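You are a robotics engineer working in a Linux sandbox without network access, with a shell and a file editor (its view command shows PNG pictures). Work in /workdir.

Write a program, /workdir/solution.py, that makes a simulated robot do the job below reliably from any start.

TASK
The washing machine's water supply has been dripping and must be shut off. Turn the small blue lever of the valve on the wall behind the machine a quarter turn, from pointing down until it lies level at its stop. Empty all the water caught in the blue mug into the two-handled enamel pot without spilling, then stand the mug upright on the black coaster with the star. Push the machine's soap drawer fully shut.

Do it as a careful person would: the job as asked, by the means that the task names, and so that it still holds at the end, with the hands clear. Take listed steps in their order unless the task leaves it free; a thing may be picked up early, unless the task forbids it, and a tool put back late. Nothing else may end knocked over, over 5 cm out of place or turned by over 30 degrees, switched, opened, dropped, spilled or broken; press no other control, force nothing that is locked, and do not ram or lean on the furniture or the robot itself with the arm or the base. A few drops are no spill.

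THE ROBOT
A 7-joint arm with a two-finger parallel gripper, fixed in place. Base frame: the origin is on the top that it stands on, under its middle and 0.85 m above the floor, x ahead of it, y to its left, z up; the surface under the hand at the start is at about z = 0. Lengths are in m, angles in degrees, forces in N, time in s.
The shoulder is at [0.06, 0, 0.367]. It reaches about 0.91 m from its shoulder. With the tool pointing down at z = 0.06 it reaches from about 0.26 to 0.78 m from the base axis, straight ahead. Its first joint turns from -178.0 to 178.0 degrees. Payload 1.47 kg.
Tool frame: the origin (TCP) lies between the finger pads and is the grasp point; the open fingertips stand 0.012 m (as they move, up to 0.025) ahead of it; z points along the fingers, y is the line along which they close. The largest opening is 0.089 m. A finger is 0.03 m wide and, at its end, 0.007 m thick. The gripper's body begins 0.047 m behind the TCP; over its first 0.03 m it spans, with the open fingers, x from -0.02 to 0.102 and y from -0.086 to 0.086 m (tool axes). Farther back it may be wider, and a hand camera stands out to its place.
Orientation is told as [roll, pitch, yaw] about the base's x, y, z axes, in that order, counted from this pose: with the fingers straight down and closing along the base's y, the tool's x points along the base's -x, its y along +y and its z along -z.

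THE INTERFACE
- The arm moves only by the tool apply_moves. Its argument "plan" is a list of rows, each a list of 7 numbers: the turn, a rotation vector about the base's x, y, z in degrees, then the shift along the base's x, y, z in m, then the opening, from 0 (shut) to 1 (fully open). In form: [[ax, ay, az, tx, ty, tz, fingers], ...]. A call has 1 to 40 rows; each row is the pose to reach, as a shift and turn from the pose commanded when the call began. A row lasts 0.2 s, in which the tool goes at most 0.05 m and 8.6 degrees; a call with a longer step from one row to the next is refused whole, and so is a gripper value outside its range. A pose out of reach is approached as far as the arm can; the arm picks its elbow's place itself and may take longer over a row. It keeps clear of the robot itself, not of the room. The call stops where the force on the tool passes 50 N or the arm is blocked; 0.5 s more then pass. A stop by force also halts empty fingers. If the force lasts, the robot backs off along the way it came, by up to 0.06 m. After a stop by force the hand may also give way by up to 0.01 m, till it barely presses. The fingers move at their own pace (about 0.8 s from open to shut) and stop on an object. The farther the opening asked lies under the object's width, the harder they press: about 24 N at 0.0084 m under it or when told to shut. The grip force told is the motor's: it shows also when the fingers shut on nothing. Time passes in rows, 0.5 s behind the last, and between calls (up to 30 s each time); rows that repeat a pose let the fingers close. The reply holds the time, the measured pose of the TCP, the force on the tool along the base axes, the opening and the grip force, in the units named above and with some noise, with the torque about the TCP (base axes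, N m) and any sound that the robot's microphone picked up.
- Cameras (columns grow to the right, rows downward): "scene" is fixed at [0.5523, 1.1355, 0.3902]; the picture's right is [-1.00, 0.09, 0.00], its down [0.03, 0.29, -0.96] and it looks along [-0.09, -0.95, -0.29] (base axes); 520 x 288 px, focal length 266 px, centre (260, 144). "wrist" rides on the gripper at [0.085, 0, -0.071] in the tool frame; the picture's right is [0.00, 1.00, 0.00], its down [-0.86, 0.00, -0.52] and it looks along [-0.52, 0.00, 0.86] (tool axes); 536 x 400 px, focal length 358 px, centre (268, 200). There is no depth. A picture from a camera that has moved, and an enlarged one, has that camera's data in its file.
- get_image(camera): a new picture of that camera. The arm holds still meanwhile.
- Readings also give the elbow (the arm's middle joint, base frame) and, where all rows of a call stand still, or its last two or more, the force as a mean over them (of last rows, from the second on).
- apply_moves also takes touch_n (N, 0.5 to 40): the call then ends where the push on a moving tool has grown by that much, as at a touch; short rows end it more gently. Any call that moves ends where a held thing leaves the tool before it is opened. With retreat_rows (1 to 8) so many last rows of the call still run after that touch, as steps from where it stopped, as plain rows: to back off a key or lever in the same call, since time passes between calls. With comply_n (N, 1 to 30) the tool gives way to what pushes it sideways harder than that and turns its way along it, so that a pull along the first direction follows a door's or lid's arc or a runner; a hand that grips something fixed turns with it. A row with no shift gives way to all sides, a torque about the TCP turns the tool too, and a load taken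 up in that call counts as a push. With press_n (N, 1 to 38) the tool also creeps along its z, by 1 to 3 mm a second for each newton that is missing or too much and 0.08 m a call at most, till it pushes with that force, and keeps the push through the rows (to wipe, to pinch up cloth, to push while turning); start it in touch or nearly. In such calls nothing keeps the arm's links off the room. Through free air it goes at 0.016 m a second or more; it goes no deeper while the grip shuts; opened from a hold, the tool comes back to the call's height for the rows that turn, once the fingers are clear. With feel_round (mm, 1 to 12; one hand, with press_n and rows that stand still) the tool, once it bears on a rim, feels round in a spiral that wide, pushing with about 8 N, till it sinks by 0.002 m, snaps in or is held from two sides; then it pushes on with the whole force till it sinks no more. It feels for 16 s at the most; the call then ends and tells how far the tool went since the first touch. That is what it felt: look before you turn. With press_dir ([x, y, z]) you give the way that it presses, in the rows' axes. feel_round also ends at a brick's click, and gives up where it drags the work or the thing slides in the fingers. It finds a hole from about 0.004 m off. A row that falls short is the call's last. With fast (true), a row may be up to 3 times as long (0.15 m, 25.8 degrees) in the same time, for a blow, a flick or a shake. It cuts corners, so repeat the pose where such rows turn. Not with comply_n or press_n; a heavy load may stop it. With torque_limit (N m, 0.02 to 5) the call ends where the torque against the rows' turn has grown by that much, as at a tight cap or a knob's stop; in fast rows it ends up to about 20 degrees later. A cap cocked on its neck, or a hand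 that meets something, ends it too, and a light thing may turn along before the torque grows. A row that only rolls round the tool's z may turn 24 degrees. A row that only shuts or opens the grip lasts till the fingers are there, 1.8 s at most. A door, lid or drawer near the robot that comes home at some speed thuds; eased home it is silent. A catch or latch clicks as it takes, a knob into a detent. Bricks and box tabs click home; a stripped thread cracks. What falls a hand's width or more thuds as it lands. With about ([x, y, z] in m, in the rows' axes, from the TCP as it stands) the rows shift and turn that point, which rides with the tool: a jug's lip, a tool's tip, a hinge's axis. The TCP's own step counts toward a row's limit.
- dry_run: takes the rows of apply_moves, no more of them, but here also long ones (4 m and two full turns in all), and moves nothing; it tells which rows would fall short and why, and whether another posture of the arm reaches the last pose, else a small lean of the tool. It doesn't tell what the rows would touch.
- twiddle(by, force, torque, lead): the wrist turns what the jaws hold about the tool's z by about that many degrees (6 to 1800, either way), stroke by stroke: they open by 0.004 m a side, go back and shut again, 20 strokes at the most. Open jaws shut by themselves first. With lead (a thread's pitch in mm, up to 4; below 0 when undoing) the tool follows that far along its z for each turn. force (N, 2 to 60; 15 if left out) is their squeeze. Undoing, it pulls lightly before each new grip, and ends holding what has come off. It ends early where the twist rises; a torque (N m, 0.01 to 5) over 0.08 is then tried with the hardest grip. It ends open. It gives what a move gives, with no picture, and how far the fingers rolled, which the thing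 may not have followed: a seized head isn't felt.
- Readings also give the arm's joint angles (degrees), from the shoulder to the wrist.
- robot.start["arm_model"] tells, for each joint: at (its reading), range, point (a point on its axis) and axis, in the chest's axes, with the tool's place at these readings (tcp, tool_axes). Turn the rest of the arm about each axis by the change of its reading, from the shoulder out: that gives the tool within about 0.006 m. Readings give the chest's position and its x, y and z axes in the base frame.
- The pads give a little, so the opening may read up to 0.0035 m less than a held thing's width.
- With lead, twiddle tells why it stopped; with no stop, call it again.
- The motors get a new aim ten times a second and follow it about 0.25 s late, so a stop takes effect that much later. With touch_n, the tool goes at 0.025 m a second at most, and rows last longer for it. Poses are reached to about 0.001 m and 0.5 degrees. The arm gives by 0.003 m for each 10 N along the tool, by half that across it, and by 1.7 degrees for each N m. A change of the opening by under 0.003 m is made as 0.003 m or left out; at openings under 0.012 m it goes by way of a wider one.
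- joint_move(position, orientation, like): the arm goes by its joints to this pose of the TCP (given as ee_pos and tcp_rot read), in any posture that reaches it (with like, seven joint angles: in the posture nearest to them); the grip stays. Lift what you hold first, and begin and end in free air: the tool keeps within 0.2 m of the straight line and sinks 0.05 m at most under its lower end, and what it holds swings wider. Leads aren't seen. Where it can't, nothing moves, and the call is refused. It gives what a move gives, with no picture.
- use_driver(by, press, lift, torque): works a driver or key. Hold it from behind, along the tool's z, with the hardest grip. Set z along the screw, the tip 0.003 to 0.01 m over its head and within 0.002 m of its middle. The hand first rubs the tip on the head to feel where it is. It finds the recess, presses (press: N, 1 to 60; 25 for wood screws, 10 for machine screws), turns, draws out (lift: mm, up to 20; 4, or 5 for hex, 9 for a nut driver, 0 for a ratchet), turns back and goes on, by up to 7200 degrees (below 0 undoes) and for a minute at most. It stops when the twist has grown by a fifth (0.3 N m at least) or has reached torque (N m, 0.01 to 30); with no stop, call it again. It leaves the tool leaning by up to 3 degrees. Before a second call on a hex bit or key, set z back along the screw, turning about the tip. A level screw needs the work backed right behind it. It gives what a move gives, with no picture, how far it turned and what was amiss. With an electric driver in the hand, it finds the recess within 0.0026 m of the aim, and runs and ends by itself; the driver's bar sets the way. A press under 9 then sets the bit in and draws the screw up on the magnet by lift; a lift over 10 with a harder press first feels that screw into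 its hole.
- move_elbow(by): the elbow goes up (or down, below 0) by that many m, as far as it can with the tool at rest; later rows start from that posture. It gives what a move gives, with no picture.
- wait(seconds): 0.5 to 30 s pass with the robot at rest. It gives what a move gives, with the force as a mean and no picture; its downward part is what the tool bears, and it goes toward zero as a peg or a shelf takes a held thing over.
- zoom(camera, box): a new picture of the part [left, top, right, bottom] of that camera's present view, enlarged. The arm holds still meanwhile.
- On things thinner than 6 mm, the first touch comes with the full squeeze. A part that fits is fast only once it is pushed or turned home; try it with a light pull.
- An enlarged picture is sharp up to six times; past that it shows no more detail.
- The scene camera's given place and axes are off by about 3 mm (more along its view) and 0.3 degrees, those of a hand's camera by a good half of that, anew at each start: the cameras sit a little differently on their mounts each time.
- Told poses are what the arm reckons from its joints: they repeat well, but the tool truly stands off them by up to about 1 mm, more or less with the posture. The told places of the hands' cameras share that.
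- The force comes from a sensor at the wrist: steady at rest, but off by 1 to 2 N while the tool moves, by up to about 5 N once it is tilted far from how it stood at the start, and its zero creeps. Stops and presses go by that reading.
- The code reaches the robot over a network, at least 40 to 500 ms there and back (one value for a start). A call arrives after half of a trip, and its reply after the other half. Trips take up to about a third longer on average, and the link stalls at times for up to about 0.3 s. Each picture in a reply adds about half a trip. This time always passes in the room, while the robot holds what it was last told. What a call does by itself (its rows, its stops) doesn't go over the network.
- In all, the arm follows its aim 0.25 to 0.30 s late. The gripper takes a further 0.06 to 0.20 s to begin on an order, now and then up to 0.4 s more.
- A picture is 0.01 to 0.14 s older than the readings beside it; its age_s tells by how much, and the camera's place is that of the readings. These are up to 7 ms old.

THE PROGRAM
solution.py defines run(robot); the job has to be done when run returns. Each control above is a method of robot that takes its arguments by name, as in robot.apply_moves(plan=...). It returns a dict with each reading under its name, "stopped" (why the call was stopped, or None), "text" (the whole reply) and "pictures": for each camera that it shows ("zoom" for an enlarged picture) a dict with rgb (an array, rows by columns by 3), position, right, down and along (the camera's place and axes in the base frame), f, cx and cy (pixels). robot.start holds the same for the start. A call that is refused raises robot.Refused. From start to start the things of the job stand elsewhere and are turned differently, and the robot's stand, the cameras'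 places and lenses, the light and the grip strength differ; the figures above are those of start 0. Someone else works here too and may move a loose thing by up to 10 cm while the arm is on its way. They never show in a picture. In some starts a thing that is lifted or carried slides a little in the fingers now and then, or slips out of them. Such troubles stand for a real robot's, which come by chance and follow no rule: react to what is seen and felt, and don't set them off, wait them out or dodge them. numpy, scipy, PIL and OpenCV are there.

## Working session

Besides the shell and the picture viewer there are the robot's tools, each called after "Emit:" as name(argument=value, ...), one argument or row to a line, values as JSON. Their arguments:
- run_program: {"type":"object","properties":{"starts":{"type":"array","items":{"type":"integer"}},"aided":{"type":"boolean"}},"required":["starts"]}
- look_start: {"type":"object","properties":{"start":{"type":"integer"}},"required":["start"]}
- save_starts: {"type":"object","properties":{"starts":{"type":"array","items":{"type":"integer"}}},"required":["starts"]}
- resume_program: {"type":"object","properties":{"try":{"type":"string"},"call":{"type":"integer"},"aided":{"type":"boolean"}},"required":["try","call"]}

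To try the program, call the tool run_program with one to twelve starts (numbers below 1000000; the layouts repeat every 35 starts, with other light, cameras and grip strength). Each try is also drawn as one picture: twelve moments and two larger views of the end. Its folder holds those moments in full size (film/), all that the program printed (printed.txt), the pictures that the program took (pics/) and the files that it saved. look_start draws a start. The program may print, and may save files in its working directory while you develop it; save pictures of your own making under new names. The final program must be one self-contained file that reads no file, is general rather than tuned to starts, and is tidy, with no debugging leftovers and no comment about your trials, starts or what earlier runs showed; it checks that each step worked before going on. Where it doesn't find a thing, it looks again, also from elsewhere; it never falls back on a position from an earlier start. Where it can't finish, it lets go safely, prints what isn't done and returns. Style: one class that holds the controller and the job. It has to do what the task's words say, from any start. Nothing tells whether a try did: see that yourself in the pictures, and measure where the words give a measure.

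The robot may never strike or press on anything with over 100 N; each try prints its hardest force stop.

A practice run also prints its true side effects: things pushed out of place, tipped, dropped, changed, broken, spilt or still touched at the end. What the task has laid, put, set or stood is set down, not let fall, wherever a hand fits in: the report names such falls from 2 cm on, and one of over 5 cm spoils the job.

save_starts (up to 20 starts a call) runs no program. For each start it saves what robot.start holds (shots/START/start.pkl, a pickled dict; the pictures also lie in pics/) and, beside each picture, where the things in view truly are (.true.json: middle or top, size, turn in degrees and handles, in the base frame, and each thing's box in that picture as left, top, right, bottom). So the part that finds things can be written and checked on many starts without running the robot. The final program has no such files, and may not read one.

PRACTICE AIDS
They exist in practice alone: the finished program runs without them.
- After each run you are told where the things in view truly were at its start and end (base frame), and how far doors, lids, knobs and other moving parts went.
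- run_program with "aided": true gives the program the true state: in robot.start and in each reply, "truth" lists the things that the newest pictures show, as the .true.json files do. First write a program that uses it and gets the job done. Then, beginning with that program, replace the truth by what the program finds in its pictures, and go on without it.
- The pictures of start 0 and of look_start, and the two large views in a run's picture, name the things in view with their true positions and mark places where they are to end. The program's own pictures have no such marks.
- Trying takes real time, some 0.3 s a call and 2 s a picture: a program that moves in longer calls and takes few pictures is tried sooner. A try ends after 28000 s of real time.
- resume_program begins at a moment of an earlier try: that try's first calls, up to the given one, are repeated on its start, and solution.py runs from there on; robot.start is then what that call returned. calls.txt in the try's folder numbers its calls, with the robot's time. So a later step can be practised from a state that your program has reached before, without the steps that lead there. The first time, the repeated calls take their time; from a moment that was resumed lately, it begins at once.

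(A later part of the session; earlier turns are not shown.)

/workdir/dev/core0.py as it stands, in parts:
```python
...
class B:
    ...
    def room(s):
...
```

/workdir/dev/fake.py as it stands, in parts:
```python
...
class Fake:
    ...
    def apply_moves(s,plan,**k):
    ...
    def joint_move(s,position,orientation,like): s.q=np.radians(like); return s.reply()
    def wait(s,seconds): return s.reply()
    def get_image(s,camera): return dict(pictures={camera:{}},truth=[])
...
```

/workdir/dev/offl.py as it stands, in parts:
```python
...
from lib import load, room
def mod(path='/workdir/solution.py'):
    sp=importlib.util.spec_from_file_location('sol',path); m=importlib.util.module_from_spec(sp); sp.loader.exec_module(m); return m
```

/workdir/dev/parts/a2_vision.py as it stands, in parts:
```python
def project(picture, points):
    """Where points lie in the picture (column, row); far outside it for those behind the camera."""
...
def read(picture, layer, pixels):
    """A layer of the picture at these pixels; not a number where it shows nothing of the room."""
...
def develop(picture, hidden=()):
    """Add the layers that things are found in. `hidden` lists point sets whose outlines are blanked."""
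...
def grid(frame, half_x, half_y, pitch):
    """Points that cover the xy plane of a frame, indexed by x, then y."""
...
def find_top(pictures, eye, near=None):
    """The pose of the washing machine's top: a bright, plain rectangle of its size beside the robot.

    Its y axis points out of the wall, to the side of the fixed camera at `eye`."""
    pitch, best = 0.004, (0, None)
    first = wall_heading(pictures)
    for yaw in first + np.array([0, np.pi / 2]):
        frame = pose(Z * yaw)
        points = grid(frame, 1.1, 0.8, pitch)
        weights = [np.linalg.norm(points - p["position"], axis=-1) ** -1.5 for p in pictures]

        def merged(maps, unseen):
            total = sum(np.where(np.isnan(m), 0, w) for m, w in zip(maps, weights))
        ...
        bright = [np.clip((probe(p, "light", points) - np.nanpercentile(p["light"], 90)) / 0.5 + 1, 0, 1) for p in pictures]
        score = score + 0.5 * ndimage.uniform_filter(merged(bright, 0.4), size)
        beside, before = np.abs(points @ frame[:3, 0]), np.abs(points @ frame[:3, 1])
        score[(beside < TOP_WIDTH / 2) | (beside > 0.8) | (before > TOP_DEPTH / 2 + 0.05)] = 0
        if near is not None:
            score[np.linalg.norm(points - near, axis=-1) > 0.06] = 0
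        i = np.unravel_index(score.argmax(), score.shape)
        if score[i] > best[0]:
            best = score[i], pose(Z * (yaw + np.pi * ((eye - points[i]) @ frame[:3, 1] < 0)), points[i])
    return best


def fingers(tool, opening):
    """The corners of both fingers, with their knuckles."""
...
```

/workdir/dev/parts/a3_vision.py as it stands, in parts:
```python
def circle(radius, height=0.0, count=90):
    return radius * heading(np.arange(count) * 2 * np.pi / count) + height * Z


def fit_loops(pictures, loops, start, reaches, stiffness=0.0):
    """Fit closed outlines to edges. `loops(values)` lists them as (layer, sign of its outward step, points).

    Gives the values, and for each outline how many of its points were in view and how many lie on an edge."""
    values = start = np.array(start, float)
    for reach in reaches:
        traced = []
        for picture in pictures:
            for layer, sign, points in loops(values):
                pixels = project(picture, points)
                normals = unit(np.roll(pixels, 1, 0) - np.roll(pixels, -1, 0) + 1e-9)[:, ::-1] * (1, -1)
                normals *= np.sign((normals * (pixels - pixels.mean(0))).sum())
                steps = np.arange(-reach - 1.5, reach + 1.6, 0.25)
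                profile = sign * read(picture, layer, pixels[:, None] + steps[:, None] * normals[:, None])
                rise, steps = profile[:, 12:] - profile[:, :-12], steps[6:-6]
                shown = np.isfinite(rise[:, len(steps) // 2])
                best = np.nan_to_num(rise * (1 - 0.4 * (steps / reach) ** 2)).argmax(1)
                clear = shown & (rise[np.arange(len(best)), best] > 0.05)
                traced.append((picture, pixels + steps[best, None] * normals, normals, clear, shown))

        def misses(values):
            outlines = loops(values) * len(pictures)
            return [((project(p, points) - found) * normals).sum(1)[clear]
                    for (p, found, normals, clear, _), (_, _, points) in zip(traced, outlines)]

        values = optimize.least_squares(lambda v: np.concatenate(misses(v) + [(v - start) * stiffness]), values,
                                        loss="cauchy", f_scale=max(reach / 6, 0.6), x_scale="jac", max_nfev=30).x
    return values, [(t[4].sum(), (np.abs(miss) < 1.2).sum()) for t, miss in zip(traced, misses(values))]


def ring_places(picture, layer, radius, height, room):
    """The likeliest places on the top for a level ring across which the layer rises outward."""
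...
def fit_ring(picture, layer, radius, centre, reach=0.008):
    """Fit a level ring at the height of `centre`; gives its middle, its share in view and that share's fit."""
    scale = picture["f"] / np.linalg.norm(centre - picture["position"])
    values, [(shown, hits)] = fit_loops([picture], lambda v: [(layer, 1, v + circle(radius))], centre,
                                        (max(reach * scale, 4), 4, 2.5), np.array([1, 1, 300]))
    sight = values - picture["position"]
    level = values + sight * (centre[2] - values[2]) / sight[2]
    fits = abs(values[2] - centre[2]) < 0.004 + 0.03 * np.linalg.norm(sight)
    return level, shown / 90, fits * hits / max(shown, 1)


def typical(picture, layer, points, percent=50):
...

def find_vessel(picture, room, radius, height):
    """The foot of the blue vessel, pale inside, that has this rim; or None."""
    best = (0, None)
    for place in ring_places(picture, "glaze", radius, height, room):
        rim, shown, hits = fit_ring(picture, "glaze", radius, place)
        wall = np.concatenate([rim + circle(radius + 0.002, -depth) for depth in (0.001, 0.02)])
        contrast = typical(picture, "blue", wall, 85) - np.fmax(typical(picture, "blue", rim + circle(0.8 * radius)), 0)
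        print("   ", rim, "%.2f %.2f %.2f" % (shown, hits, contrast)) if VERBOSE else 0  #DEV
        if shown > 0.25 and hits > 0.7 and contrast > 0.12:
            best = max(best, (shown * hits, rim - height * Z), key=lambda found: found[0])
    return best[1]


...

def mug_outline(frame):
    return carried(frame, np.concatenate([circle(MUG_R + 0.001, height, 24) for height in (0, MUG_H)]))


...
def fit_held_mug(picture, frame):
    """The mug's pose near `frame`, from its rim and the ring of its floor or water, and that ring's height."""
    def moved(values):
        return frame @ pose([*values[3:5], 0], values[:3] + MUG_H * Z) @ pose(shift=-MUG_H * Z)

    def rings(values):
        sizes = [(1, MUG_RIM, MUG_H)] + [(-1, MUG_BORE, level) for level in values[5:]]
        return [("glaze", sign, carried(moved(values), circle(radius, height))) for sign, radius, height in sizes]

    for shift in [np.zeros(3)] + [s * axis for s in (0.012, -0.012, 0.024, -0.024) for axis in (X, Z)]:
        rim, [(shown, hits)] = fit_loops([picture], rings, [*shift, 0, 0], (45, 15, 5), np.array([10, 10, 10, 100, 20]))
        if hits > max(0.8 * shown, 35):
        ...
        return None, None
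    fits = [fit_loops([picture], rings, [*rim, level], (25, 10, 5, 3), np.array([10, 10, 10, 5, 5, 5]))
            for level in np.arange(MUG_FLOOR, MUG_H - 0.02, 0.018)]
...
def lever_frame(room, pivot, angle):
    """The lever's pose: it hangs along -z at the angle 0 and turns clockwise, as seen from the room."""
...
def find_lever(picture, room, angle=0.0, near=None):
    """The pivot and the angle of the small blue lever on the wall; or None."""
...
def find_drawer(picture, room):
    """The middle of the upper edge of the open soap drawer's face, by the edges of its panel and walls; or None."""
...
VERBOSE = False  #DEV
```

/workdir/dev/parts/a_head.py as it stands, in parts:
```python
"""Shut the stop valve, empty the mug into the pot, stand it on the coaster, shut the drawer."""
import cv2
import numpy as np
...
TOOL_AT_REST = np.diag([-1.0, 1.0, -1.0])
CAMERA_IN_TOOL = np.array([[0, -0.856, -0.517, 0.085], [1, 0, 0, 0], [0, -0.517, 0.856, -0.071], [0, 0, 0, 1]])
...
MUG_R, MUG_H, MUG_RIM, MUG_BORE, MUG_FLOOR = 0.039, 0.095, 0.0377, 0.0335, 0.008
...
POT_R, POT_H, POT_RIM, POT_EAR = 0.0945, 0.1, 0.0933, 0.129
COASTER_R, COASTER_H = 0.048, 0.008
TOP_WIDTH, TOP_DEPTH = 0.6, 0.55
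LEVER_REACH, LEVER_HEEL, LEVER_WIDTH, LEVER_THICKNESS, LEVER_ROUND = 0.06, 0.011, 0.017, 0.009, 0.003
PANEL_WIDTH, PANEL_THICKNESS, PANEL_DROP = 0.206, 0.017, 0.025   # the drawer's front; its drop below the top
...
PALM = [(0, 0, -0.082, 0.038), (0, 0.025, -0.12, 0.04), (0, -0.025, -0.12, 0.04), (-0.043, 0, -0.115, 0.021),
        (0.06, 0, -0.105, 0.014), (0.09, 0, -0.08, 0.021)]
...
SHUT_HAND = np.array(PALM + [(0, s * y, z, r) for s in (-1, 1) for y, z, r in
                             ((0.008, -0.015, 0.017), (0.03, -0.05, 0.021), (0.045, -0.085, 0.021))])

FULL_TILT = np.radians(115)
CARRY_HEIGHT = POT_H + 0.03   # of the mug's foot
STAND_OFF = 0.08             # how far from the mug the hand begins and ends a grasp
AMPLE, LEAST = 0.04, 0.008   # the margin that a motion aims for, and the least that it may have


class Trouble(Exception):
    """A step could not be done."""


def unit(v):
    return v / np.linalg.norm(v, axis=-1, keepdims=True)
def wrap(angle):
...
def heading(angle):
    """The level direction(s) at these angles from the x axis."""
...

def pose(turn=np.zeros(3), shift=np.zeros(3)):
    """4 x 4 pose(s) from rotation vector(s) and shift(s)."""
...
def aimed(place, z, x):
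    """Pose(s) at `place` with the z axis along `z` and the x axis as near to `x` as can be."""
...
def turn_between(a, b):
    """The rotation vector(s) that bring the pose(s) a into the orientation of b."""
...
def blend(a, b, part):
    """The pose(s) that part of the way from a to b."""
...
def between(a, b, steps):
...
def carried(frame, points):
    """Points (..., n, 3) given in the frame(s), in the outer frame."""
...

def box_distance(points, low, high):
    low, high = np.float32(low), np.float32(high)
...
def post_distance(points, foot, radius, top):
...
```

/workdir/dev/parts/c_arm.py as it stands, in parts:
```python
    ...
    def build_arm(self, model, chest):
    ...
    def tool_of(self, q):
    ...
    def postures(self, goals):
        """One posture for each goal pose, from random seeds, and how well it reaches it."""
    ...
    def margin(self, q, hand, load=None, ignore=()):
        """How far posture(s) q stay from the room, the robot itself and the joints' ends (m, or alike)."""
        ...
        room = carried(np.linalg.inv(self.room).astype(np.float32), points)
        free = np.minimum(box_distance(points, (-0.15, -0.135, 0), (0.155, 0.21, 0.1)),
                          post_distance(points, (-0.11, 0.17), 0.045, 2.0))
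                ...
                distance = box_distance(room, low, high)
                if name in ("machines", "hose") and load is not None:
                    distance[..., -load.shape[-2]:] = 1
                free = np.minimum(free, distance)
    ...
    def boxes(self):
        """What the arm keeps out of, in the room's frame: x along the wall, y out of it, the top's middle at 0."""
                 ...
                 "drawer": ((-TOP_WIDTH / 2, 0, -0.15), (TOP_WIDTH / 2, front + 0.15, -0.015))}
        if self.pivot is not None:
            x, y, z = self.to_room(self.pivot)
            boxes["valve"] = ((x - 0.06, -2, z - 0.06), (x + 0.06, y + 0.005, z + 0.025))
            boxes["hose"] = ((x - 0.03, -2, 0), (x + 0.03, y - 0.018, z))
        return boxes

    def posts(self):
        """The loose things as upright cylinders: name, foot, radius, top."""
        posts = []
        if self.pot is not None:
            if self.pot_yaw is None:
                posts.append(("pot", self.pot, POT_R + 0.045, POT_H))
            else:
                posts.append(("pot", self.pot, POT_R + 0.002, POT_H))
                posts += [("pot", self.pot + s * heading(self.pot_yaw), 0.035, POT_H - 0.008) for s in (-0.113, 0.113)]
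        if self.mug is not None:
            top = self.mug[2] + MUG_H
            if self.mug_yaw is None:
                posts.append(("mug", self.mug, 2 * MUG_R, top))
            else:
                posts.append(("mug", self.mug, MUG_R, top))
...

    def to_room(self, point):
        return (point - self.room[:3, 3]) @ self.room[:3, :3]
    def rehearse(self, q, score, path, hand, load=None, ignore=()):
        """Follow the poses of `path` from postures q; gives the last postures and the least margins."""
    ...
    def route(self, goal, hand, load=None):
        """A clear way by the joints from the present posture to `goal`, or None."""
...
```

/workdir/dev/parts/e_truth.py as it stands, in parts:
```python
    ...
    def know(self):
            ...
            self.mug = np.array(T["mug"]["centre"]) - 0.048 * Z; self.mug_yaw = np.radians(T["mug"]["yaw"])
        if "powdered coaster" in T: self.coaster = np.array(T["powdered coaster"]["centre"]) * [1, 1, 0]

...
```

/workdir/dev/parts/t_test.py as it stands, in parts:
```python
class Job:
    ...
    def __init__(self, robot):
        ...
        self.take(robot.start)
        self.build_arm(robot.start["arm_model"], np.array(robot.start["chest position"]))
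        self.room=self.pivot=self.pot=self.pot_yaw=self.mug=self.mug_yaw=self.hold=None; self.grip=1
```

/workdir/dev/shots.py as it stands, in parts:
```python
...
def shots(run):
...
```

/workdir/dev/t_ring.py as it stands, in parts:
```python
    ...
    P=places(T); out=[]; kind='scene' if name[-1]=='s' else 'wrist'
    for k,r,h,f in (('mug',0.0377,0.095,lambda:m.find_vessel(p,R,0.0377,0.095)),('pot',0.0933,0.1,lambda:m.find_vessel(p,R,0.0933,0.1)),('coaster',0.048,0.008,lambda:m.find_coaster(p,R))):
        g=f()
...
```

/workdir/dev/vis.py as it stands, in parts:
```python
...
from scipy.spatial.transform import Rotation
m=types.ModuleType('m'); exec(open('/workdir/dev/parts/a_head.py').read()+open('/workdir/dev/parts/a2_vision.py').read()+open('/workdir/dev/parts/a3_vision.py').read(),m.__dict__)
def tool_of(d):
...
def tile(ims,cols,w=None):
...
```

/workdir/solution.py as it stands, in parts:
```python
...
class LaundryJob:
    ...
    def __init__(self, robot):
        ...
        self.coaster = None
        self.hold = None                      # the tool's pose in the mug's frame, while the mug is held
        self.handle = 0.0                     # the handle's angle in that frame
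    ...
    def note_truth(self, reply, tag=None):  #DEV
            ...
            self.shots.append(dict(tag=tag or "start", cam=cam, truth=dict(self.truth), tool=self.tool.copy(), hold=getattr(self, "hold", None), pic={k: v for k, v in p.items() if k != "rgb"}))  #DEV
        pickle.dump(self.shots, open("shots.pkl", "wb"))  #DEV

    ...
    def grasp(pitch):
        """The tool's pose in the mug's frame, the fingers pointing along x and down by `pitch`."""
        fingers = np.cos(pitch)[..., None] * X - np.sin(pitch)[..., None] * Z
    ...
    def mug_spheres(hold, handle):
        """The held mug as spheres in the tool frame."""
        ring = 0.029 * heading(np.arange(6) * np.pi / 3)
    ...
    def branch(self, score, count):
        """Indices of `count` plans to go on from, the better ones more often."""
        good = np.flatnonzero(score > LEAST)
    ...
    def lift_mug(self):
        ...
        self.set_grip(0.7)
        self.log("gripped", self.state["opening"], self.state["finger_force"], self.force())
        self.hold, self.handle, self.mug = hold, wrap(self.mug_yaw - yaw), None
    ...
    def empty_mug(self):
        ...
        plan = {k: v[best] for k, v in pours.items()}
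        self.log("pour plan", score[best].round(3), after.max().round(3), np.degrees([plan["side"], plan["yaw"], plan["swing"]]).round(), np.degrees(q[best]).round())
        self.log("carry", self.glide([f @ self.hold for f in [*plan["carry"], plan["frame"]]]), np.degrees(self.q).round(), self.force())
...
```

View /workdir/dev/m.png

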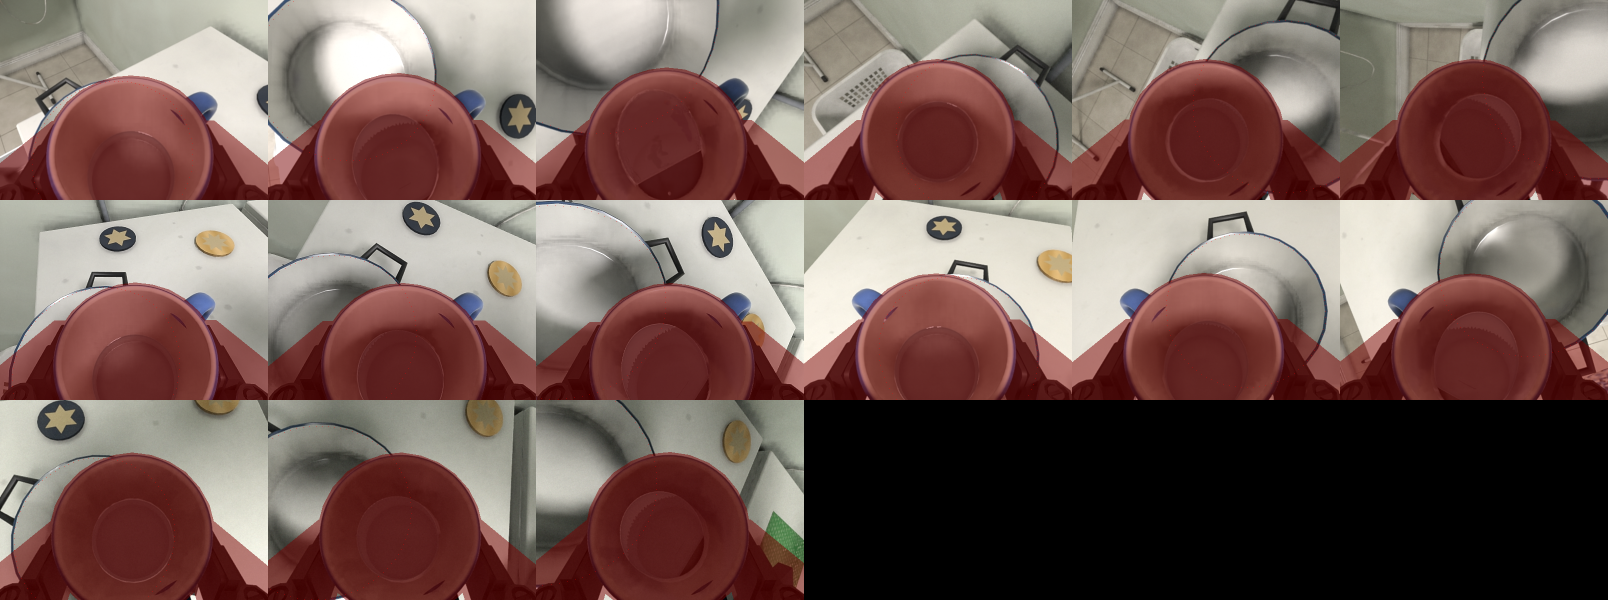

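```bash
cd /workdir/dev; mkdir -p old; cp -r parts old/parts1; cd parts; rm e_truth.py t_test.py
python3 - <<'E'
s=open('a_head.py').read()
a=s.index('FULL_TILT ='); b=s.index('def unit')
s=s[:a]+'''FULL_TILT = np.radians(115)
LEVEL = np.radians(88)       # from this angle on the lever counts as level
CARRY_HEIGHT = POT_H + 0.03  # of the mug's foot
STAND_OFF = 0.08             # how far from the mug the hand begins and ends a grasp
AMPLE, LEAST = 0.04, 0.008   # the margin that a motion aims for, and the least that it may have
HEIGHTS = {"mug": MUG_H, "pot": POT_H, "coaster": COASTER_H}


# ---------------------------------------------------------------------- geometry

'''+s[b:]
s=s.replace('''def pose(turn''','''def yaw_of(frame):
    return np.arctan2(frame[..., 1, 0], frame[..., 0, 0])


def pose(turn''')
s=s.replace('''def box_distance''','''def circle(radius, height=0.0, count=90):
    return radius * heading(np.arange(count) * 2 * np.pi / count) + height * Z


def box_distance''')
open('a_head.py','w').write(s)
s=open('a2_vision.py').read()
s='# ---------------------------------------------------------------------- finding things in pictures\n\n'+s
s=s.replace('''    """The pose of the washing machine's top: a bright, plain rectangle of its size beside the robot.

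    Its y axis points out of the wall, to the side of the fixed camera at `eye`."""
    pitch, best = 0.004, (0, None)''','''    """The pose of the washing machine's top, a bright, plain rectangle of its size beside the robot; or None.

    Its y axis points out of the wall, to the side where the robot and the fixed camera at `eye` stand."""
    pitch, best = 0.004, (0.6, None)''').replace('((eye - points[i]) @ frame[:3, 1] < 0)), points[i])\n    return best','((eye / 2 - points[i]) @ frame[:3, 1] < 0)), points[i])\n    return best[1]')
open('a2_vision.py','w').write(s)
s=open('a3_vision.py').read()
s=s[s.index('def fit_loops'):]
s=s.replace('def fit_loops(pictures, loops, start, reaches, stiffness=0.0):','def fit_loops(picture, loops, start, reaches, stiffness, slack=1.2):')
a=s.index('        for picture in pictures:'); b=s.index('        values = optimize.least_squares(lambda v: np.conc')
s=s[:a]+'''        for layer, sign, points in loops(values):
            pixels = project(picture, points)
            normals = unit(np.roll(pixels, 1, 0) - np.roll(pixels, -1, 0) + 1e-9)[:, ::-1] * (1, -1)
            normals *= np.sign((normals * (pixels - pixels.mean(0))).sum())
            steps = np.arange(-reach - 1.5, reach + 1.6, 0.25)
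            profile = sign * read(picture, layer, pixels[:, None] + steps[:, None] * normals[:, None])
            rise, steps = profile[:, 12:] - profile[:, :-12], steps[6:-6]
            shown = np.isfinite(rise[:, len(steps) // 2])
            best = np.nan_to_num(rise * (1 - 0.4 * (steps / reach) ** 2)).argmax(1)
            clear = shown & (rise[np.arange(len(best)), best] > 0.05)
            traced.append((pixels + steps[best, None] * normals, normals, clear, shown))

        def misses(values):
            return [((project(picture, points) - found) * normals).sum(1)[clear]
                    for (found, normals, clear, _), (_, _, points) in zip(traced, loops(values))]

'''+s[b:]
s=s.replace('[(t[4].sum(), (np.abs(miss) < 1.2).sum())','[(t[3].sum(), (np.abs(miss) < slack).sum())').replace('fit_loops([picture],','fit_loops(picture,')
s=s.replace('(max(reach * scale, 4), 4, 2.5), np.array([1, 1, 300]))','(max(reach * scale, 4), 5, 3), (1, 1, 300), max(1.2, 0.01 * radius * scale))')
s=s.replace('np.array([10, 10, 10, 100, 20])','(10, 10, 10, 100, 20)').replace('np.array([10, 10, 10, 5, 5, 5])','(10, 10, 10, 5, 5, 5)')
a=s.index('def find_vessel'); b=s.index('def mug_outline')
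s=s[:a]+'''def find_vessel(picture, room, radius, height, near=None):
    """The foot of the blue vessel, pale inside, that has this rim; or None.

    Less of the rim has to show where the vessel is expected, at `near`."""
    places = [(place, 0.3) for place in ring_places(picture, "glaze", radius, height, room)]
    best = (0, None)
    for place, enough in places + ([] if near is None else [(near * (1, 1, 0) + height * Z, 0.12)]):
        rim, shown, hits = fit_ring(picture, "glaze", radius, place)
        wall = np.concatenate([rim + circle(radius + 0.001, -depth) for depth in (0, 0.003, 0.02)])
        contrast = typical(picture, "blue", wall, 90) - np.fmax(typical(picture, "blue", rim + circle(0.8 * radius)), 0)
        print("   ", rim, "%.2f %.2f %.2f" % (shown, hits, contrast)) if VERBOSE else 0  #DEV
        if shown > enough and hits > 0.7 and contrast > 0.12 and np.linalg.norm(rim - place) < 0.015:
            best = max(best, (shown * hits, rim - height * Z), key=lambda found: found[0])
    return best[1]


def find_coaster(picture, room, under=None):
    """The foot of the black coaster with the pale star; or None. The star is hidden `under` a thing at that place."""
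    best = (0, None)
    if under is None:
        places = ring_places(picture, "light", COASTER_R, COASTER_H, room)
    else:
        places = under * (1, 1, 0) + np.concatenate([circle(0, COASTER_H, 1), circle(0.015, COASTER_H, 6)])
    for place in places:
        face, shown, hits = fit_ring(picture, "light", COASTER_R, place)
        border = typical(picture, "light", face + circle(0.93 * COASTER_R))
        dark = typical(picture, "light", face + circle(1.3 * COASTER_R)) - border
        star = typical(picture, "light", face + circle(0.25 * COASTER_R)) - border
        print("   ", face, "%.2f %.2f %.2f %.2f" % (shown, hits, dark, star)) if VERBOSE else 0  #DEV
        if hits > 0.5 and dark > 0.4 and (shown > 0.5 and star > 0.3 if under is None else shown > 0.3):
            best = max(best, (shown * hits, face - COASTER_H * Z), key=lambda found: found[0])
    return best[1]


'''+s[b:]
open('a3_vision.py','w').write(s)

s=open('c_arm.py').read()
s=s.replace('(-0.15, -0.135, 0), (0.155, 0.21, 0.1)','(-0.145, -0.135, 0), (0.14, 0.217, 0.1)')
s=s.replace('''                if name in ("machines", "hose") and load is not None:
''','''                if load is not None and (name == "hose" or name == "machines" and "top" in ignore):
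''')
s=s.replace('''        if self.pivot is not None:
            x, y, z''','''        if "pot" not in self.foot or ("mug" not in self.foot and self.hold is None):
            boxes["things not yet seen"] = ((-TOP_WIDTH / 2, back, 0), (TOP_WIDTH / 2, front, POT_H))
        if self.pivot is None:
            boxes["valve not yet seen"] = ((-2, -2, 0), (2, back + 0.04, 2))
        else:
            x, y, z''')
s=s.replace('boxes["valve"] = ((x - 0.06, -2, z - 0.06), (x + 0.06, y + 0.005, z + 0.025))','''drop = LEVER_REACH * np.cos(self.lever) + LEVER_WIDTH
            boxes["valve"] = ((x - 0.025, -2, z - drop), (x + LEVER_REACH, y + 0.002, z + 0.025))''').replace('(x + 0.03, y - 0.018, z))','(x + 0.03, y - 0.015, z))')
a=s.index('    def posts'); b=s.index('    def to_room')
s=s[:a]+'''    def posts(self):
        """The loose things that stand up, as upright cylinders: name, foot, radius, top."""
        posts = []
        for name, radius, ears, ear in (("pot", POT_R, (-0.112, 0.112), 0.035), ("mug", MUG_R, (0.05, 0.068), 0.01)):
            if name in self.foot:
                foot, top = self.foot[name], self.foot[name][2] + HEIGHTS[name]
                if self.yaw.get(name) is None:
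                    posts.append((name, foot, ears[1] + ear, top))
                else:
                    posts.append((name, foot, radius, top))
                    posts += [(name, foot + s * heading(self.yaw[name]), ear, top - 0.007) for s in ears]
        return posts

'''+s[b:]
open('c_arm.py','w').write(s)
E
cat > b_init.py <<'E'
class LaundryJob:
    """The controller and the job. A step that goes wrong raises RuntimeError and is tried again."""

    def __init__(self, robot):
        self.robot = robot
        self.rng = np.random.default_rng(0)
        self.clicked = False
        self.take(robot.start)
        self.build_arm(robot.start["arm_model"], np.array(robot.start["chest position"]))
        self.aim, self.grip = self.tool, 1.0  # what the arm and the fingers were last told
        self.room = None                      # the pose of the washing machine's top
        self.pivot, self.lever = None, 0.0    # the point of the lever's face on its axis, and its angle
        self.foot, self.yaw = {}, {}          # where the loose things were last seen standing, and their handles
        self.hold = None                      # the tool's pose in the mug's frame, while the mug is held
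        self.handle = 0.0                     # the handle's angle in that frame
        self.taken_from = None                # where the held mug stood
        self.pour_draws = None                # the way of pouring that the hold was chosen for
        self.emptied = False
        self.drawer = None                    # the middle of the upper edge of the drawer's face, as last seen open
        self.truth = {}; self.shots = []; self.note_truth(robot.start)  #DEV

    def log(self, *a):  #DEV
        with open("dev.txt", "a") as f: print("%5.0f" % self.state.get("clock", 0), *[x.round(4) if isinstance(x, (np.ndarray, np.floating)) else x for x in a], file=f)  #DEV

    def note_truth(self, reply, tag=None):  #DEV
        import pickle  #DEV
        seen = set()  #DEV
        for t in reply.get("truth", []):  #DEV
            name = t["name"]  #DEV
            if name == "powdered coaster" and (name in seen or (name in self.truth and np.linalg.norm(np.subtract(t["centre"], self.truth[name]["centre"])) > 0.11)): continue  #DEV
            self.truth[name] = t; seen.add(name)  #DEV
        for cam, p in reply.get("pictures", {}).items():  #DEV
            self.shots.append(dict(tag=tag or "start", cam=cam, truth=dict(self.truth), tool=self.tool.copy(), hold=self.hold, opening=self.state["opening"], room=self.room, foot=dict(self.foot), pic={k: v for k, v in p.items() if k != "rgb"}))  #DEV
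        pickle.dump(self.shots, open("shots.pkl", "wb"))  #DEV

E
cat > d_move.py <<'E'
    # ------------------------------------------------------------------ moving

    def take(self, reply):
        self.state = reply
        self.q = np.radians(reply["joint angles"])
        self.tool = pose(shift=reply["ee_pos"])
        self.tool[:3, :3] = Rotation.from_euler("xyz", reply["tcp_rot"], degrees=True).as_matrix() @ TOOL_AT_REST
        self.clicked |= "click" in reply.get("text", "").partition("heard:")[2]
        if "heard:" in reply.get("text", ""): self.log([l for l in reply["text"].split("\n") if "heard:" in l])  #DEV
        if reply.get("stopped"): self.log("STOP", reply["stopped"], reply["wrist_force"], reply["opening"])  #DEV
        return reply

    def force(self):
        return np.array(self.take(self.robot.wait(seconds=0.5))["wrist_force"])

    def set_grip(self, opening):
        if opening != self.grip:
            self.grip = opening
            self.take(self.robot.apply_moves(plan=[[0.0] * 6 + [opening]] * 2))

    def hand(self):
        return OPEN_HAND if self.grip > 0.3 else SHUT_HAND

    def load(self):
        return None if self.hold is None else self.mug_spheres(self.hold, self.handle)

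    def glide(self, path, speed=0.1, spin=22.0, **options):
        """Lead the tool through these poses, easing in and out; tells whether it got to the end."""
        knots = [self.aim] + list(path)
        spans = np.array([max(np.linalg.norm(b[:3, 3] - a[:3, 3]) / speed,
                              np.degrees(np.linalg.norm(turn_between(a, b))) / spin, 1e-6)
                          for a, b in zip(knots, knots[1:])])
        times = np.r_[0, np.cumsum(spans)]
        steps = int(np.ceil(times[-1] / 0.2)) + 4
        for call in np.array_split(np.arange(steps), int(np.ceil(steps / 40))):
            pace = np.minimum(4, np.minimum(call - call[0], call[-1] - call) + 1.0)
            rows = []
            for moment in times[-1] * (call[0] + len(call) * np.cumsum(pace) / pace.sum()) / steps:
                k = min(np.searchsorted(times, moment, "right") - 1, len(spans) - 1)
                goal = blend(knots[k], knots[k + 1], (moment - times[k]) / spans[k])
                rows.append([*np.degrees(turn_between(self.aim, goal)), *(goal - self.aim)[:3, 3], self.grip])
            stopped = self.take(self.robot.apply_moves(plan=np.array(rows).tolist(), **options))["stopped"]
            self.aim = self.tool if stopped else goal
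            self.check_grip()
            if stopped:
                return False
        if np.linalg.norm((self.aim - self.tool)[:3, 3]) > 0.002: self.log("lag", (self.aim - self.tool)[:3, 3], self.state["wrist_force"])  #DEV
        return True

    def hop(self, q):
        goal = self.tool_of(q)
        with warnings.catch_warnings():
            warnings.simplefilter("ignore")
            angles = Rotation.from_matrix(goal[:3, :3] @ TOOL_AT_REST).as_euler("xyz", degrees=True)
        try:
            self.take(self.robot.joint_move(position=goal[:3, 3].tolist(), orientation=angles.tolist(),
                                            like=np.degrees(q).tolist()))
        except self.robot.Refused as refusal:
            self.log("hop refused", refusal, np.degrees(self.q).round(), np.degrees(q).round())  #DEV
            return False
        self.aim = self.tool
        self.check_grip()
        if self.state["stopped"] or np.abs(self.q - q).max() > 0.1: self.log("hop off", self.state["stopped"], np.degrees(self.q).round(), np.degrees(q).round())  #DEV
        return not self.state["stopped"] and np.abs(self.q - q).max() < 0.35

    def travel(self, goal):
        """Go by the joints to this posture; tells whether the arm got there."""
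        for _ in range(3):
            way = self.route(goal, self.hand(), self.load())
            if way is None:
                return False
            at = 0
            while at < len(way) - 1:
                to = at + 1
                while to < len(way) - 1 and self.is_short_cut(way[at:to + 2]):
                    to += 1
                if not self.hop(way[to]):
                    break
                at = to
            else:
                return True
        return False

    def is_short_cut(self, way):
        """Whether one straight joint move stays close to this stretch of a way."""
        straight = np.linspace(way[0], way[-1], len(way))
        tips = self.tool_of(way)[:, :3, 3]
        return (np.abs(straight - way).max() < 0.02 and np.abs(way[-1] - way[0]).max() < 1.0
                and np.abs(tips - np.linspace(tips[0], tips[-1], len(way))).max() < 0.03)

    def clear_postures(self, goals):
        """A posture for each goal pose of the tool, and its margin."""
        q, ease = self.postures(goals)
        return q, np.minimum(np.minimum(ease, AMPLE), self.margin(q, self.hand(), self.load()))

    def go_to_best(self, q, score, cost=0.0):
        """Travel to the best of the postures q that can be got to; gives its index, or None."""
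        worth = score - cost - 0.002 * np.linalg.norm(q - self.q, axis=1)
        for i in [i for i in np.argsort(-worth) if score[i] > LEAST][:12]:
            if self.travel(q[i]):
                self.log("at", "margin %.3f" % score[i], "of", (score > LEAST).sum(), np.degrees(self.q).round())  #DEV
                return i
        self.log("no way", (score > LEAST).sum())  #DEV
        return None

E
cat > e_see.py <<'E'
    # ------------------------------------------------------------------ looking

    def picture(self, past_mug=True):
        """A new picture of the hand's camera, without the fingers and the held mug if it is to look past them."""
        reply = self.robot.get_image(camera="wrist")
        import sys; self.note_truth(reply, "/".join(sys._getframe(k).f_code.co_name for k in (2, 1)))  #DEV
        hidden = fingers(self.tool, self.state["opening"])
        if self.hold is not None:
            hidden.append(mug_outline(self.held_frame()))
        return develop(reply["pictures"]["wrist"], hidden if past_mug else ())

    def scene_picture(self, target, size):
        """The fixed camera's enlarged picture of what lies within `size` of the target."""
        scene = self.robot.start["pictures"]["scene"]
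        whole = np.array(scene["rgb"].shape[1::-1])
        half = min(size * scene["f"] / np.linalg.norm(target - scene["position"]) / whole[0], 0.5) * whole
        middle = np.clip(project(scene, target), half, whole - half)
        reply = self.robot.zoom(camera="scene", box=[int(v) for v in np.r_[middle - half, middle + half]])
        self.note_truth(reply, "zoom")  #DEV
        return develop(reply["pictures"]["zoom"])

    def look_at(self, target, side, distance, spread=0.15, count=700):
        """A picture from about `distance` toward `side` of the target; None if the arm can't get there.

        With the mug in the hand the side is free: the mug stays upright and the camera looks past it."""
        distances = distance * self.rng.uniform(0.92, 1.1 if self.hold is None else 1.8, (count, 1))
        if self.hold is None:
            away = unit(unit(side) + spread * self.rng.uniform(-1, 1, (count, 3)))
            cameras = aimed(target, -away, self.rng.normal(size=(count, 3))) @ pose(X * np.radians(-4))
        else:
            cameras = pose(Z * self.rng.uniform(-np.pi, np.pi, (count, 1))) @ self.hold @ CAMERA_IN_TOOL
            sights = unit(self.rng.choice([-0.47, 0.47], (count, 1)) * X - 0.25 * Y + Z)
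            away = -(cameras[:, :3, :3] @ sights[..., None])[..., 0]
        cameras[:, :3, 3] = target + distances * away
        lines = target + np.linspace(0, 0.3, 16)[:, None] * away[:, None]
        cost = 0.03 * distances[:, 0]
        for _, foot, radius, top in self.posts():
            if np.linalg.norm((foot - target)[:2]) > radius:
                cost = cost + 0.4 * np.maximum(0.05 - post_distance(lines, foot, radius, top).min(1), 0)
        goals = cameras @ np.linalg.inv(CAMERA_IN_TOOL)
        if self.hold is None:
            arrived = self.go_to_best(*self.clear_postures(goals), cost)
        else:
            arrived = self.bring_mug(goals @ np.linalg.inv(self.hold), cost)
        return None if arrived is None else self.picture()

    def overviews(self):
        """Pictures of the machine's top from one place after the other."""
        for x, y in [(0, 0), (0.15, 0.13), (0.15, -0.13), (-0.15, -0.13), (-0.15, 0.13)] * 2:
            target = (self.room @ (x, y, 0, 1))[:3]
            picture = self.look_at(target, Z + (0.25 - 2 * y) * self.room[:3, 1] - x * self.room[:3, 0], 0.47, 0.25)
            if picture is not None:
                yield picture

    def notice(self, picture, wanted=None):
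        """Take note of the loose things in a picture; gives their names.

        A thing keeps its earlier place unless it is the `wanted` one or has been moved."""
        found = {"coaster": find_coaster(picture, self.room),
                 "pot": find_vessel(picture, self.room, POT_RIM, POT_H, self.foot.get("pot"))}
        if self.hold is None:
            found["mug"] = foot = find_vessel(picture, self.room, MUG_RIM, MUG_H + COASTER_H / 2)
            if foot is not None:
                coaster = self.foot.get("coaster") if found["coaster"] is None else found["coaster"]
                raised = coaster is not None and np.linalg.norm(coaster - foot) < COASTER_R
                sight = foot + (MUG_H + COASTER_H / 2) * Z - picture["position"]
                found["mug"] = foot + (raised - 0.5) * COASTER_H * sight / sight[2] + COASTER_H / 2 * Z
        found = {name: foot for name, foot in found.items() if foot is not None}
        for name, foot in found.items():
            moved = name not in self.foot or np.linalg.norm(foot - self.foot[name]) > 0.014
            if moved and name in self.foot: self.log("MOVED", name, self.foot[name], foot)  #DEV
            if moved or name == wanted:
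                self.foot[name] = foot
            if name != "coaster":
                yaw = (find_mug_handle if name == "mug" else find_pot_handles)(picture, foot)
                if moved or yaw is not None and (name == wanted or self.yaw.get(name) is None):
                    self.yaw[name] = yaw
        self.log("notice", len(self.shots) - 1, wanted, *[x for n, f in found.items() for x in (n, f, None if self.yaw.get(n) is None else round(np.degrees(self.yaw[n])))])  #DEV
        return found

    def locate(self, name):
        """Look closely at a loose thing where it was last seen; if it isn't there, search the top for it."""
        overviews, seen = self.overviews(), name in self.foot
        for _ in range(14):
            if seen:
                place = self.foot[name]
                picture = self.look_at(place + HEIGHTS[name] * Z, Z + 0.1 * self.room[:3, 1],
                                       0.33 if name == "pot" else 0.26, 0.3)
                seen = picture is not None and name in self.notice(picture, name if self.hold is None else None)
                if (seen and np.linalg.norm(self.foot[name] - place) < 0.04
                        and (name == "coaster" or self.yaw[name] is not None)):
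                    return
            else:
                picture = next(overviews, None)
                seen = picture is not None and name in self.notice(picture)
        raise RuntimeError(f"the {name} is not to be seen standing on the machine")

    def survey(self):
        """Find the machine's top and what stands on it."""
        start = self.robot.start["pictures"]
        pictures = [develop(start["scene"]), develop(start["wrist"], fingers(self.tool, self.state["opening"]))]
        if self.room is None:
            eye = pictures[0]["position"]
            self.room = find_top(pictures, eye)
            if self.room is None:
                self.room = find_top([self.scene_picture(0.3 * X, 1.0), self.picture()], eye)
            if self.room is None:
                raise RuntimeError("the washing machine is not to be seen")
            self.notice(pictures[1])
            for picture in self.overviews():
                self.notice(picture)
                pictures.append(picture)
                if len(self.foot) == len(HEIGHTS):
                    break
            closer = find_top(pictures, eye, self.room[:3, 3])
            self.log("room", self.room[:3, 3], np.degrees(yaw_of(self.room)), None if closer is None else (closer[:3, 3].round(4), np.degrees(yaw_of(closer))))  #DEV
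            self.room = self.room if closer is None else closer
        return True

E
cat > f_job.py <<'E'
    # ------------------------------------------------------------------ the valve

    def see_lever(self, picture):
        found = None if picture is None else find_lever(picture, self.room, self.lever, self.pivot)
        if found is not None:
            self.pivot, self.lever = found
        self.log("lever", len(self.shots) - 1, None if found is None else (self.pivot.round(4), round(np.degrees(self.lever), 1)))  #DEV
        return found is not None

    def locate_lever(self):
        along, out = self.room[:3, 0], self.room[:3, 1]
        for x, z in [(0.05, 0.25), (0.2, 0.25), (-0.15, 0.25), (0.05, 0.15), (0.05, 0.35), (0.3, 0.2)]:
            if self.pivot is None:
                wall = (self.room @ (x, -TOP_DEPTH / 2, z, 1))[:3]
                self.see_lever(self.look_at(wall, out - 0.4 * along + 0.15 * Z, 0.42))
            if self.pivot is not None:
                middle = (lever_frame(self.room, self.pivot, self.lever) @ (0, 0, -0.025, 1))[:3]
                if self.see_lever(self.look_at(middle, out - 0.3 * along + 0.2 * Z, 0.23, 0.25)):
                    return
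        self.pivot, self.lever = None, 0.0
        raise RuntimeError("the valve's lever is not to be seen")

    def lever_pose(self, angle, lean, back=0.0):
        """The shut hand with its fingers' edge against the lever at this angle, or `back` from there."""
        frame = lever_frame(self.room, self.pivot, angle)
        ahead, out, inward = frame[:3, :3].T
        along = -np.sin(lean)[..., None] * inward - np.cos(lean)[..., None] * out
        tip = self.pivot - 0.045 * inward - (LEVER_WIDTH / 2 + 0.015) * ahead - 0.014 * out
        return aimed(tip - (0.025 + back) * along, along, ahead)

    def push_lever(self):
        """Push the lever round with the shut fingers till it goes no farther."""
        self.set_grip(0.0)
        gap, end = np.radians(10), np.radians(90)
        lean = np.radians(self.rng.uniform(0, 25, 900))
        ready = self.lever_pose(self.lever - gap, lean, 0.07)
        q, score = self.clear_postures(ready)
        arc = [self.lever_pose(a, lean) for a in np.linspace(self.lever - gap, end + 1.5 * gap, 14)]
        path = between(ready, arc[0], 2) + arc + [self.lever_pose(end - gap, lean, 0.07)]
        _, score = self.rehearse(q, score, path, SHUT_HAND[:len(PALM)], ignore=("valve", "hose"))
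        best = self.go_to_best(q, score)
        if best is None:
            raise RuntimeError("the arm finds no clear way to the valve")
        lean = lean[best]
        self.see_lever(self.picture())
        told = got = self.lever - gap
        free = self.force()
        self.glide([self.lever_pose(told, lean, 0.07)], speed=0.04)
        moving = self.glide([self.lever_pose(told, lean)], speed=0.04, touch_n=8)
        while moving and told < end + 3 * gap:
            step = max(0.75 * (end - got), np.radians(3))
            moving = self.glide([self.lever_pose(told + s, lean) for s in np.linspace(0, step, 9)[1:]], 0.02, 15)
            push, before, told = np.linalg.norm(self.force() - free), got, told + step
            x, _, z = self.to_room(self.tool[:3, 3] - (LEVER_WIDTH / 2 + 0.015) * -self.tool[:3, 0]
                                   + 0.018 * self.tool[:3, 2]) - self.to_room(self.pivot)
            got = np.arctan2(x, -z)
            self.log("told %.1f got %.1f push %.1f" % (np.degrees(told), np.degrees(got), push), (self.aim - self.tool)[:3, 3] @ self.tool[:3, :3])  #DEV
            if push > 42 or (got > end - gap and got - before < 0.3 * step):
                break
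        self.lever = min(got, end)
        self.glide([self.lever_pose(a, lean) for a in np.linspace(got, got - 1.2 * gap, 3)], 0.03, 20)
        self.glide([self.aim @ pose(shift=-0.07 * Z)], speed=0.04, touch_n=10)
        self.see_lever(self.picture())

    def shut_valve(self):
        self.locate_lever()
        if self.lever < LEVEL:
            self.push_lever()
            self.locate_lever()
        if self.lever < LEVEL:
            raise RuntimeError("the lever does not lie level")

    # ------------------------------------------------------------------ planning with the mug

    @staticmethod
    def grasp(pitch):
        """The tool's pose in the mug's frame, the fingers pointing along x and down by `pitch`."""
        along = np.cos(pitch)[..., None] * X - np.sin(pitch)[..., None] * Z
        return aimed((MUG_H - 0.024) * Z - 0.004 * along, along, Z)

    @staticmethod
    def mug_spheres(hold, handle):
        """The held mug as spheres in the tool frame."""
        body = np.concatenate([circle(0.029, 0.01, 8), circle(0.029, MUG_H - 0.01, 8), [MUG_H / 2 * Z]])
        ear = carried(pose(Z * np.asarray(handle)[..., None]), np.array([(0.06, 0, 0.068), (0.06, 0, 0.042)]))
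        points = np.concatenate([np.broadcast_to(body, ear.shape[:-2] + body.shape), ear], -2)
        radii = np.broadcast_to(np.array([0.013] * 16 + [0.04, 0.02, 0.02])[:, None], points.shape[:-1] + (1,))
        return np.concatenate([carried(np.linalg.inv(hold), points), radii], -1)

    def held_frame(self):
        return self.tool @ np.linalg.inv(self.hold)

    def as_held(self, count):
        """The present state, `count` times over: posture, margin, the mug's frame, the hold, the handle's angle."""
        return (np.tile(self.q, (count, 1)), np.full(count, AMPLE), np.tile(self.held_frame(), (count, 1, 1)),
                np.tile(self.hold, (count, 1, 1)), np.full(count, self.handle))

    def try_carry(self, q, score, start, hold, handle, goal, draws):
        """Rehearse carrying the mug upright from `start` to `goal`: aside, up, across in a bow, down and in.

        Five numbers from 0 to 1 shape each way. Gives the last postures, the margins, the ways and their costs."""
        asides = [0.25 * np.maximum(draws[:, k, None] - 0.6, 0) * heading(2 * np.pi * draws[:, k + 1]) for k in (0, 2)]
        a, b = start[:, :3, 3] + asides[0], goal[:, :3, 3] + asides[1]
        bow = 0.25 * draws[:, 4, None] ** 3 * unit((a + b) * (1, 1, 0))
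        first, turn = yaw_of(start), wrap(yaw_of(goal) - yaw_of(start))
        across = [pose(Z * (first + turn * part)[:, None],
                       (a + (b - a) * part + bow * np.sin(np.pi * part)) * (1, 1, 0) + CARRY_HEIGHT * Z)
                  for part in np.linspace(0, 1, 11)]
        out, down = pose(Z * first[:, None], a), pose(Z * (first + turn)[:, None], b)
        way = (between(start, out, 2) + between(out, across[0], 3) + across[1:]
               + between(across[-1], down, 3) + between(down, goal, 2))
        load, path = self.mug_spheres(hold, handle), [frame @ hold for frame in way]
        q, score = self.rehearse(q, score, path[:4], OPEN_HAND, load, ("top", "mug"))
        q, score = self.rehearse(q, score, path[4:], OPEN_HAND, load, ("mug",))
        detours = sum(np.linalg.norm(v, axis=1) for v in asides + [bow])
        return q, score, np.stack(way, 1), 0.02 * detours + 0.001 * np.abs(turn)

    def pour_way(self, hold, handle, draws, tilts):
        """Mug frames that tip it over one point of its rim, with that point over the pot and all else above it.

        Three numbers from 0 to 1 give that point, the mug's heading and how far the heading swings meanwhile."""
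        side = np.radians(20 + 100 * np.abs(draws[..., 0] - 0.5)) * np.where(draws[..., 0] < 0.5, -1, 1)
        pot = self.foot["pot"]
        yaw, swing = np.arctan2(pot[1], pot[0]) + 4 * (draws[..., 1] - 0.5), np.sign(side) * (3.2 * draws[..., 2] - 0.2)
        lip = MUG_R * heading(side) + MUG_H * Z
        parts = np.concatenate([np.broadcast_to(OPEN_HAND, side.shape + OPEN_HAND.shape),
                                self.mug_spheres(hold, handle)], -2)
        points = carried(hold, parts[..., :3]) - lip[..., None, :]
        way = []
        for tilt in tilts:
            turned = yaw + swing * tilt / FULL_TILT
            frame = pose(Z * turned[..., None]) @ pose(heading(side + np.pi / 2) * tilt)
            lowest = (carried(frame, points)[..., 2] - parts[..., 3]).min(-1)
            over = pot - 0.015 * heading(turned + side) + (POT_H + 0.022 - lowest)[..., None] * Z
            frame[..., :3, 3] = over - carried(frame, lip[..., None, :])[..., 0, :]
            way.append(frame)
        return way, np.abs(wrap(side - handle)) > np.radians(35)

    def try_pour(self, q, score, frame, hold, handle, draws):
        """Rehearse carrying the mug to the pot and tipping it there, as eight numbers from 0 to 1 say."""
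        pour, free_lip = self.pour_way(hold, handle, draws, np.linspace(0, FULL_TILT, 13))
        q, score, way, cost = self.try_carry(q, np.where(free_lip, score, -1), frame, hold, handle, pour[0], draws[:, 3:])
        _, score = self.rehearse(q, score, [f @ hold for f in pour], OPEN_HAND, self.mug_spheres(hold, handle),
                                 ("pot", "mug"))
        fall = (pour[9] @ (0, 0, MUG_H, 1))[:, 2] - POT_H
        return score, way, cost + 0.03 * fall

    def try_standing(self, q, score, goal, hold, handle):
        """Rehearse lowering the mug to `goal` and drawing the hand back from it."""
        q, score = self.rehearse(q, score, [goal @ hold], OPEN_HAND, self.mug_spheres(hold, handle), ("top", "mug"))
        return self.rehearse(q, score, between(goal @ hold, goal @ hold @ pose(shift=-STAND_OFF * Z), 2),
                             OPEN_HAND, ignore=("mug",))[1]

    def standings(self, place, count):
        """Random ways for the mug to stand at a place: the frames just above it and on it."""
        goals = pose(Z * self.rng.uniform(-np.pi, np.pi, (count, 1)), place)
        return pose(shift=0.03 * Z) @ goals, goals

    def branch(self, score, count):
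        """Indices of `count` plans to go on from, the better ones more often."""
        weight = np.where(score > LEAST, np.minimum(score, 0.03) ** 3, 0)
        return self.rng.choice(len(score), count, p=weight / weight.sum()) if weight.any() else np.zeros(0, int)

    def try_grasps(self, count=2500):
        """Random grasps from which the rest of the job with the mug can be done: one row for each, of the
        posture to begin in, the pitch, the heading, the way of pouring, the margin and the cost."""
        pitch, yaw = np.radians(self.rng.uniform(20, 62, count)), self.rng.uniform(-np.pi, np.pi, count)
        handle = wrap(self.yaw["mug"] - yaw)
        away, steep = np.degrees(np.abs(handle)), np.degrees(pitch)
        fits = (away < 50) | ((away > 155) & (steep > 48)) | ((away > 135) & (steep > 55))
        pitch, yaw, handle = pitch[fits], yaw[fits], handle[fits]
        hold, frame = self.grasp(pitch), pose(Z * yaw[:, None], self.foot["mug"])
        ready = frame @ hold @ pose(shift=-STAND_OFF * Z)
        first, score = self.clear_postures(ready)
        q, score = self.rehearse(first, score, between(ready, frame @ hold, 2), OPEN_HAND, ignore=("mug",))
        self.log("grasps", (score > LEAST).sum(), score.max())  #DEV
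        i = self.branch(score, count)
        score, cost, draws = score[i], np.zeros(len(i)), self.rng.random((len(i), 8))
        if len(i) and not self.emptied:
            score, _, cost = self.try_pour(q[i], score, pose(shift=0.012 * Z) @ frame[i], hold[i], handle[i], draws)
            self.log("pours", (score > LEAST).sum(), score.max())  #DEV
            j = self.branch(score, count // 2)
            i, score, cost, draws = i[j], score[j], cost[j], draws[j]
        if len(i):
            above, goal = self.standings(self.foot["coaster"] + COASTER_H * Z, len(i))
            q, ease = self.postures(above @ hold[i])
            score = self.try_standing(q, np.minimum(score, ease), goal, hold[i], handle[i])
            self.log("places", (score > LEAST).sum(), score.max())  #DEV
        return np.column_stack([first[i], pitch[i], yaw[i], draws, score, cost + 0.005 * pitch[i]])

    def bring_mug(self, goals, cost=0.0, then=lambda q, score: score):
        """Carry the mug to the best of these frames; gives its index, or None. `then` rehearses what is to follow.

        Only the empty mug may travel by the joints, where it can't be carried upright."""
        for by_joints in [False, False] + [True] * 2 * self.emptied:
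            if by_joints:
                q, score = self.clear_postures(goals @ self.hold)
                best = self.go_to_best(q, then(q, score), cost)
                if best is not None:
                    return best
                continue
            q, score, ways, detour = self.try_carry(*self.as_held(len(goals)), goals, self.rng.random((len(goals), 5)))
            score = then(q, score)
            best = np.argmax(np.where(score > LEAST, score - cost - detour, -1))
            self.log("carry", (score > LEAST).sum(), score[best])  #DEV
            if score[best] > LEAST:
                self.carry(ways[best])
                return best
        return None

    # ------------------------------------------------------------------ handling the mug

    def carry(self, way, **pace):
        if not self.glide([frame @ self.hold for frame in way], **pace):
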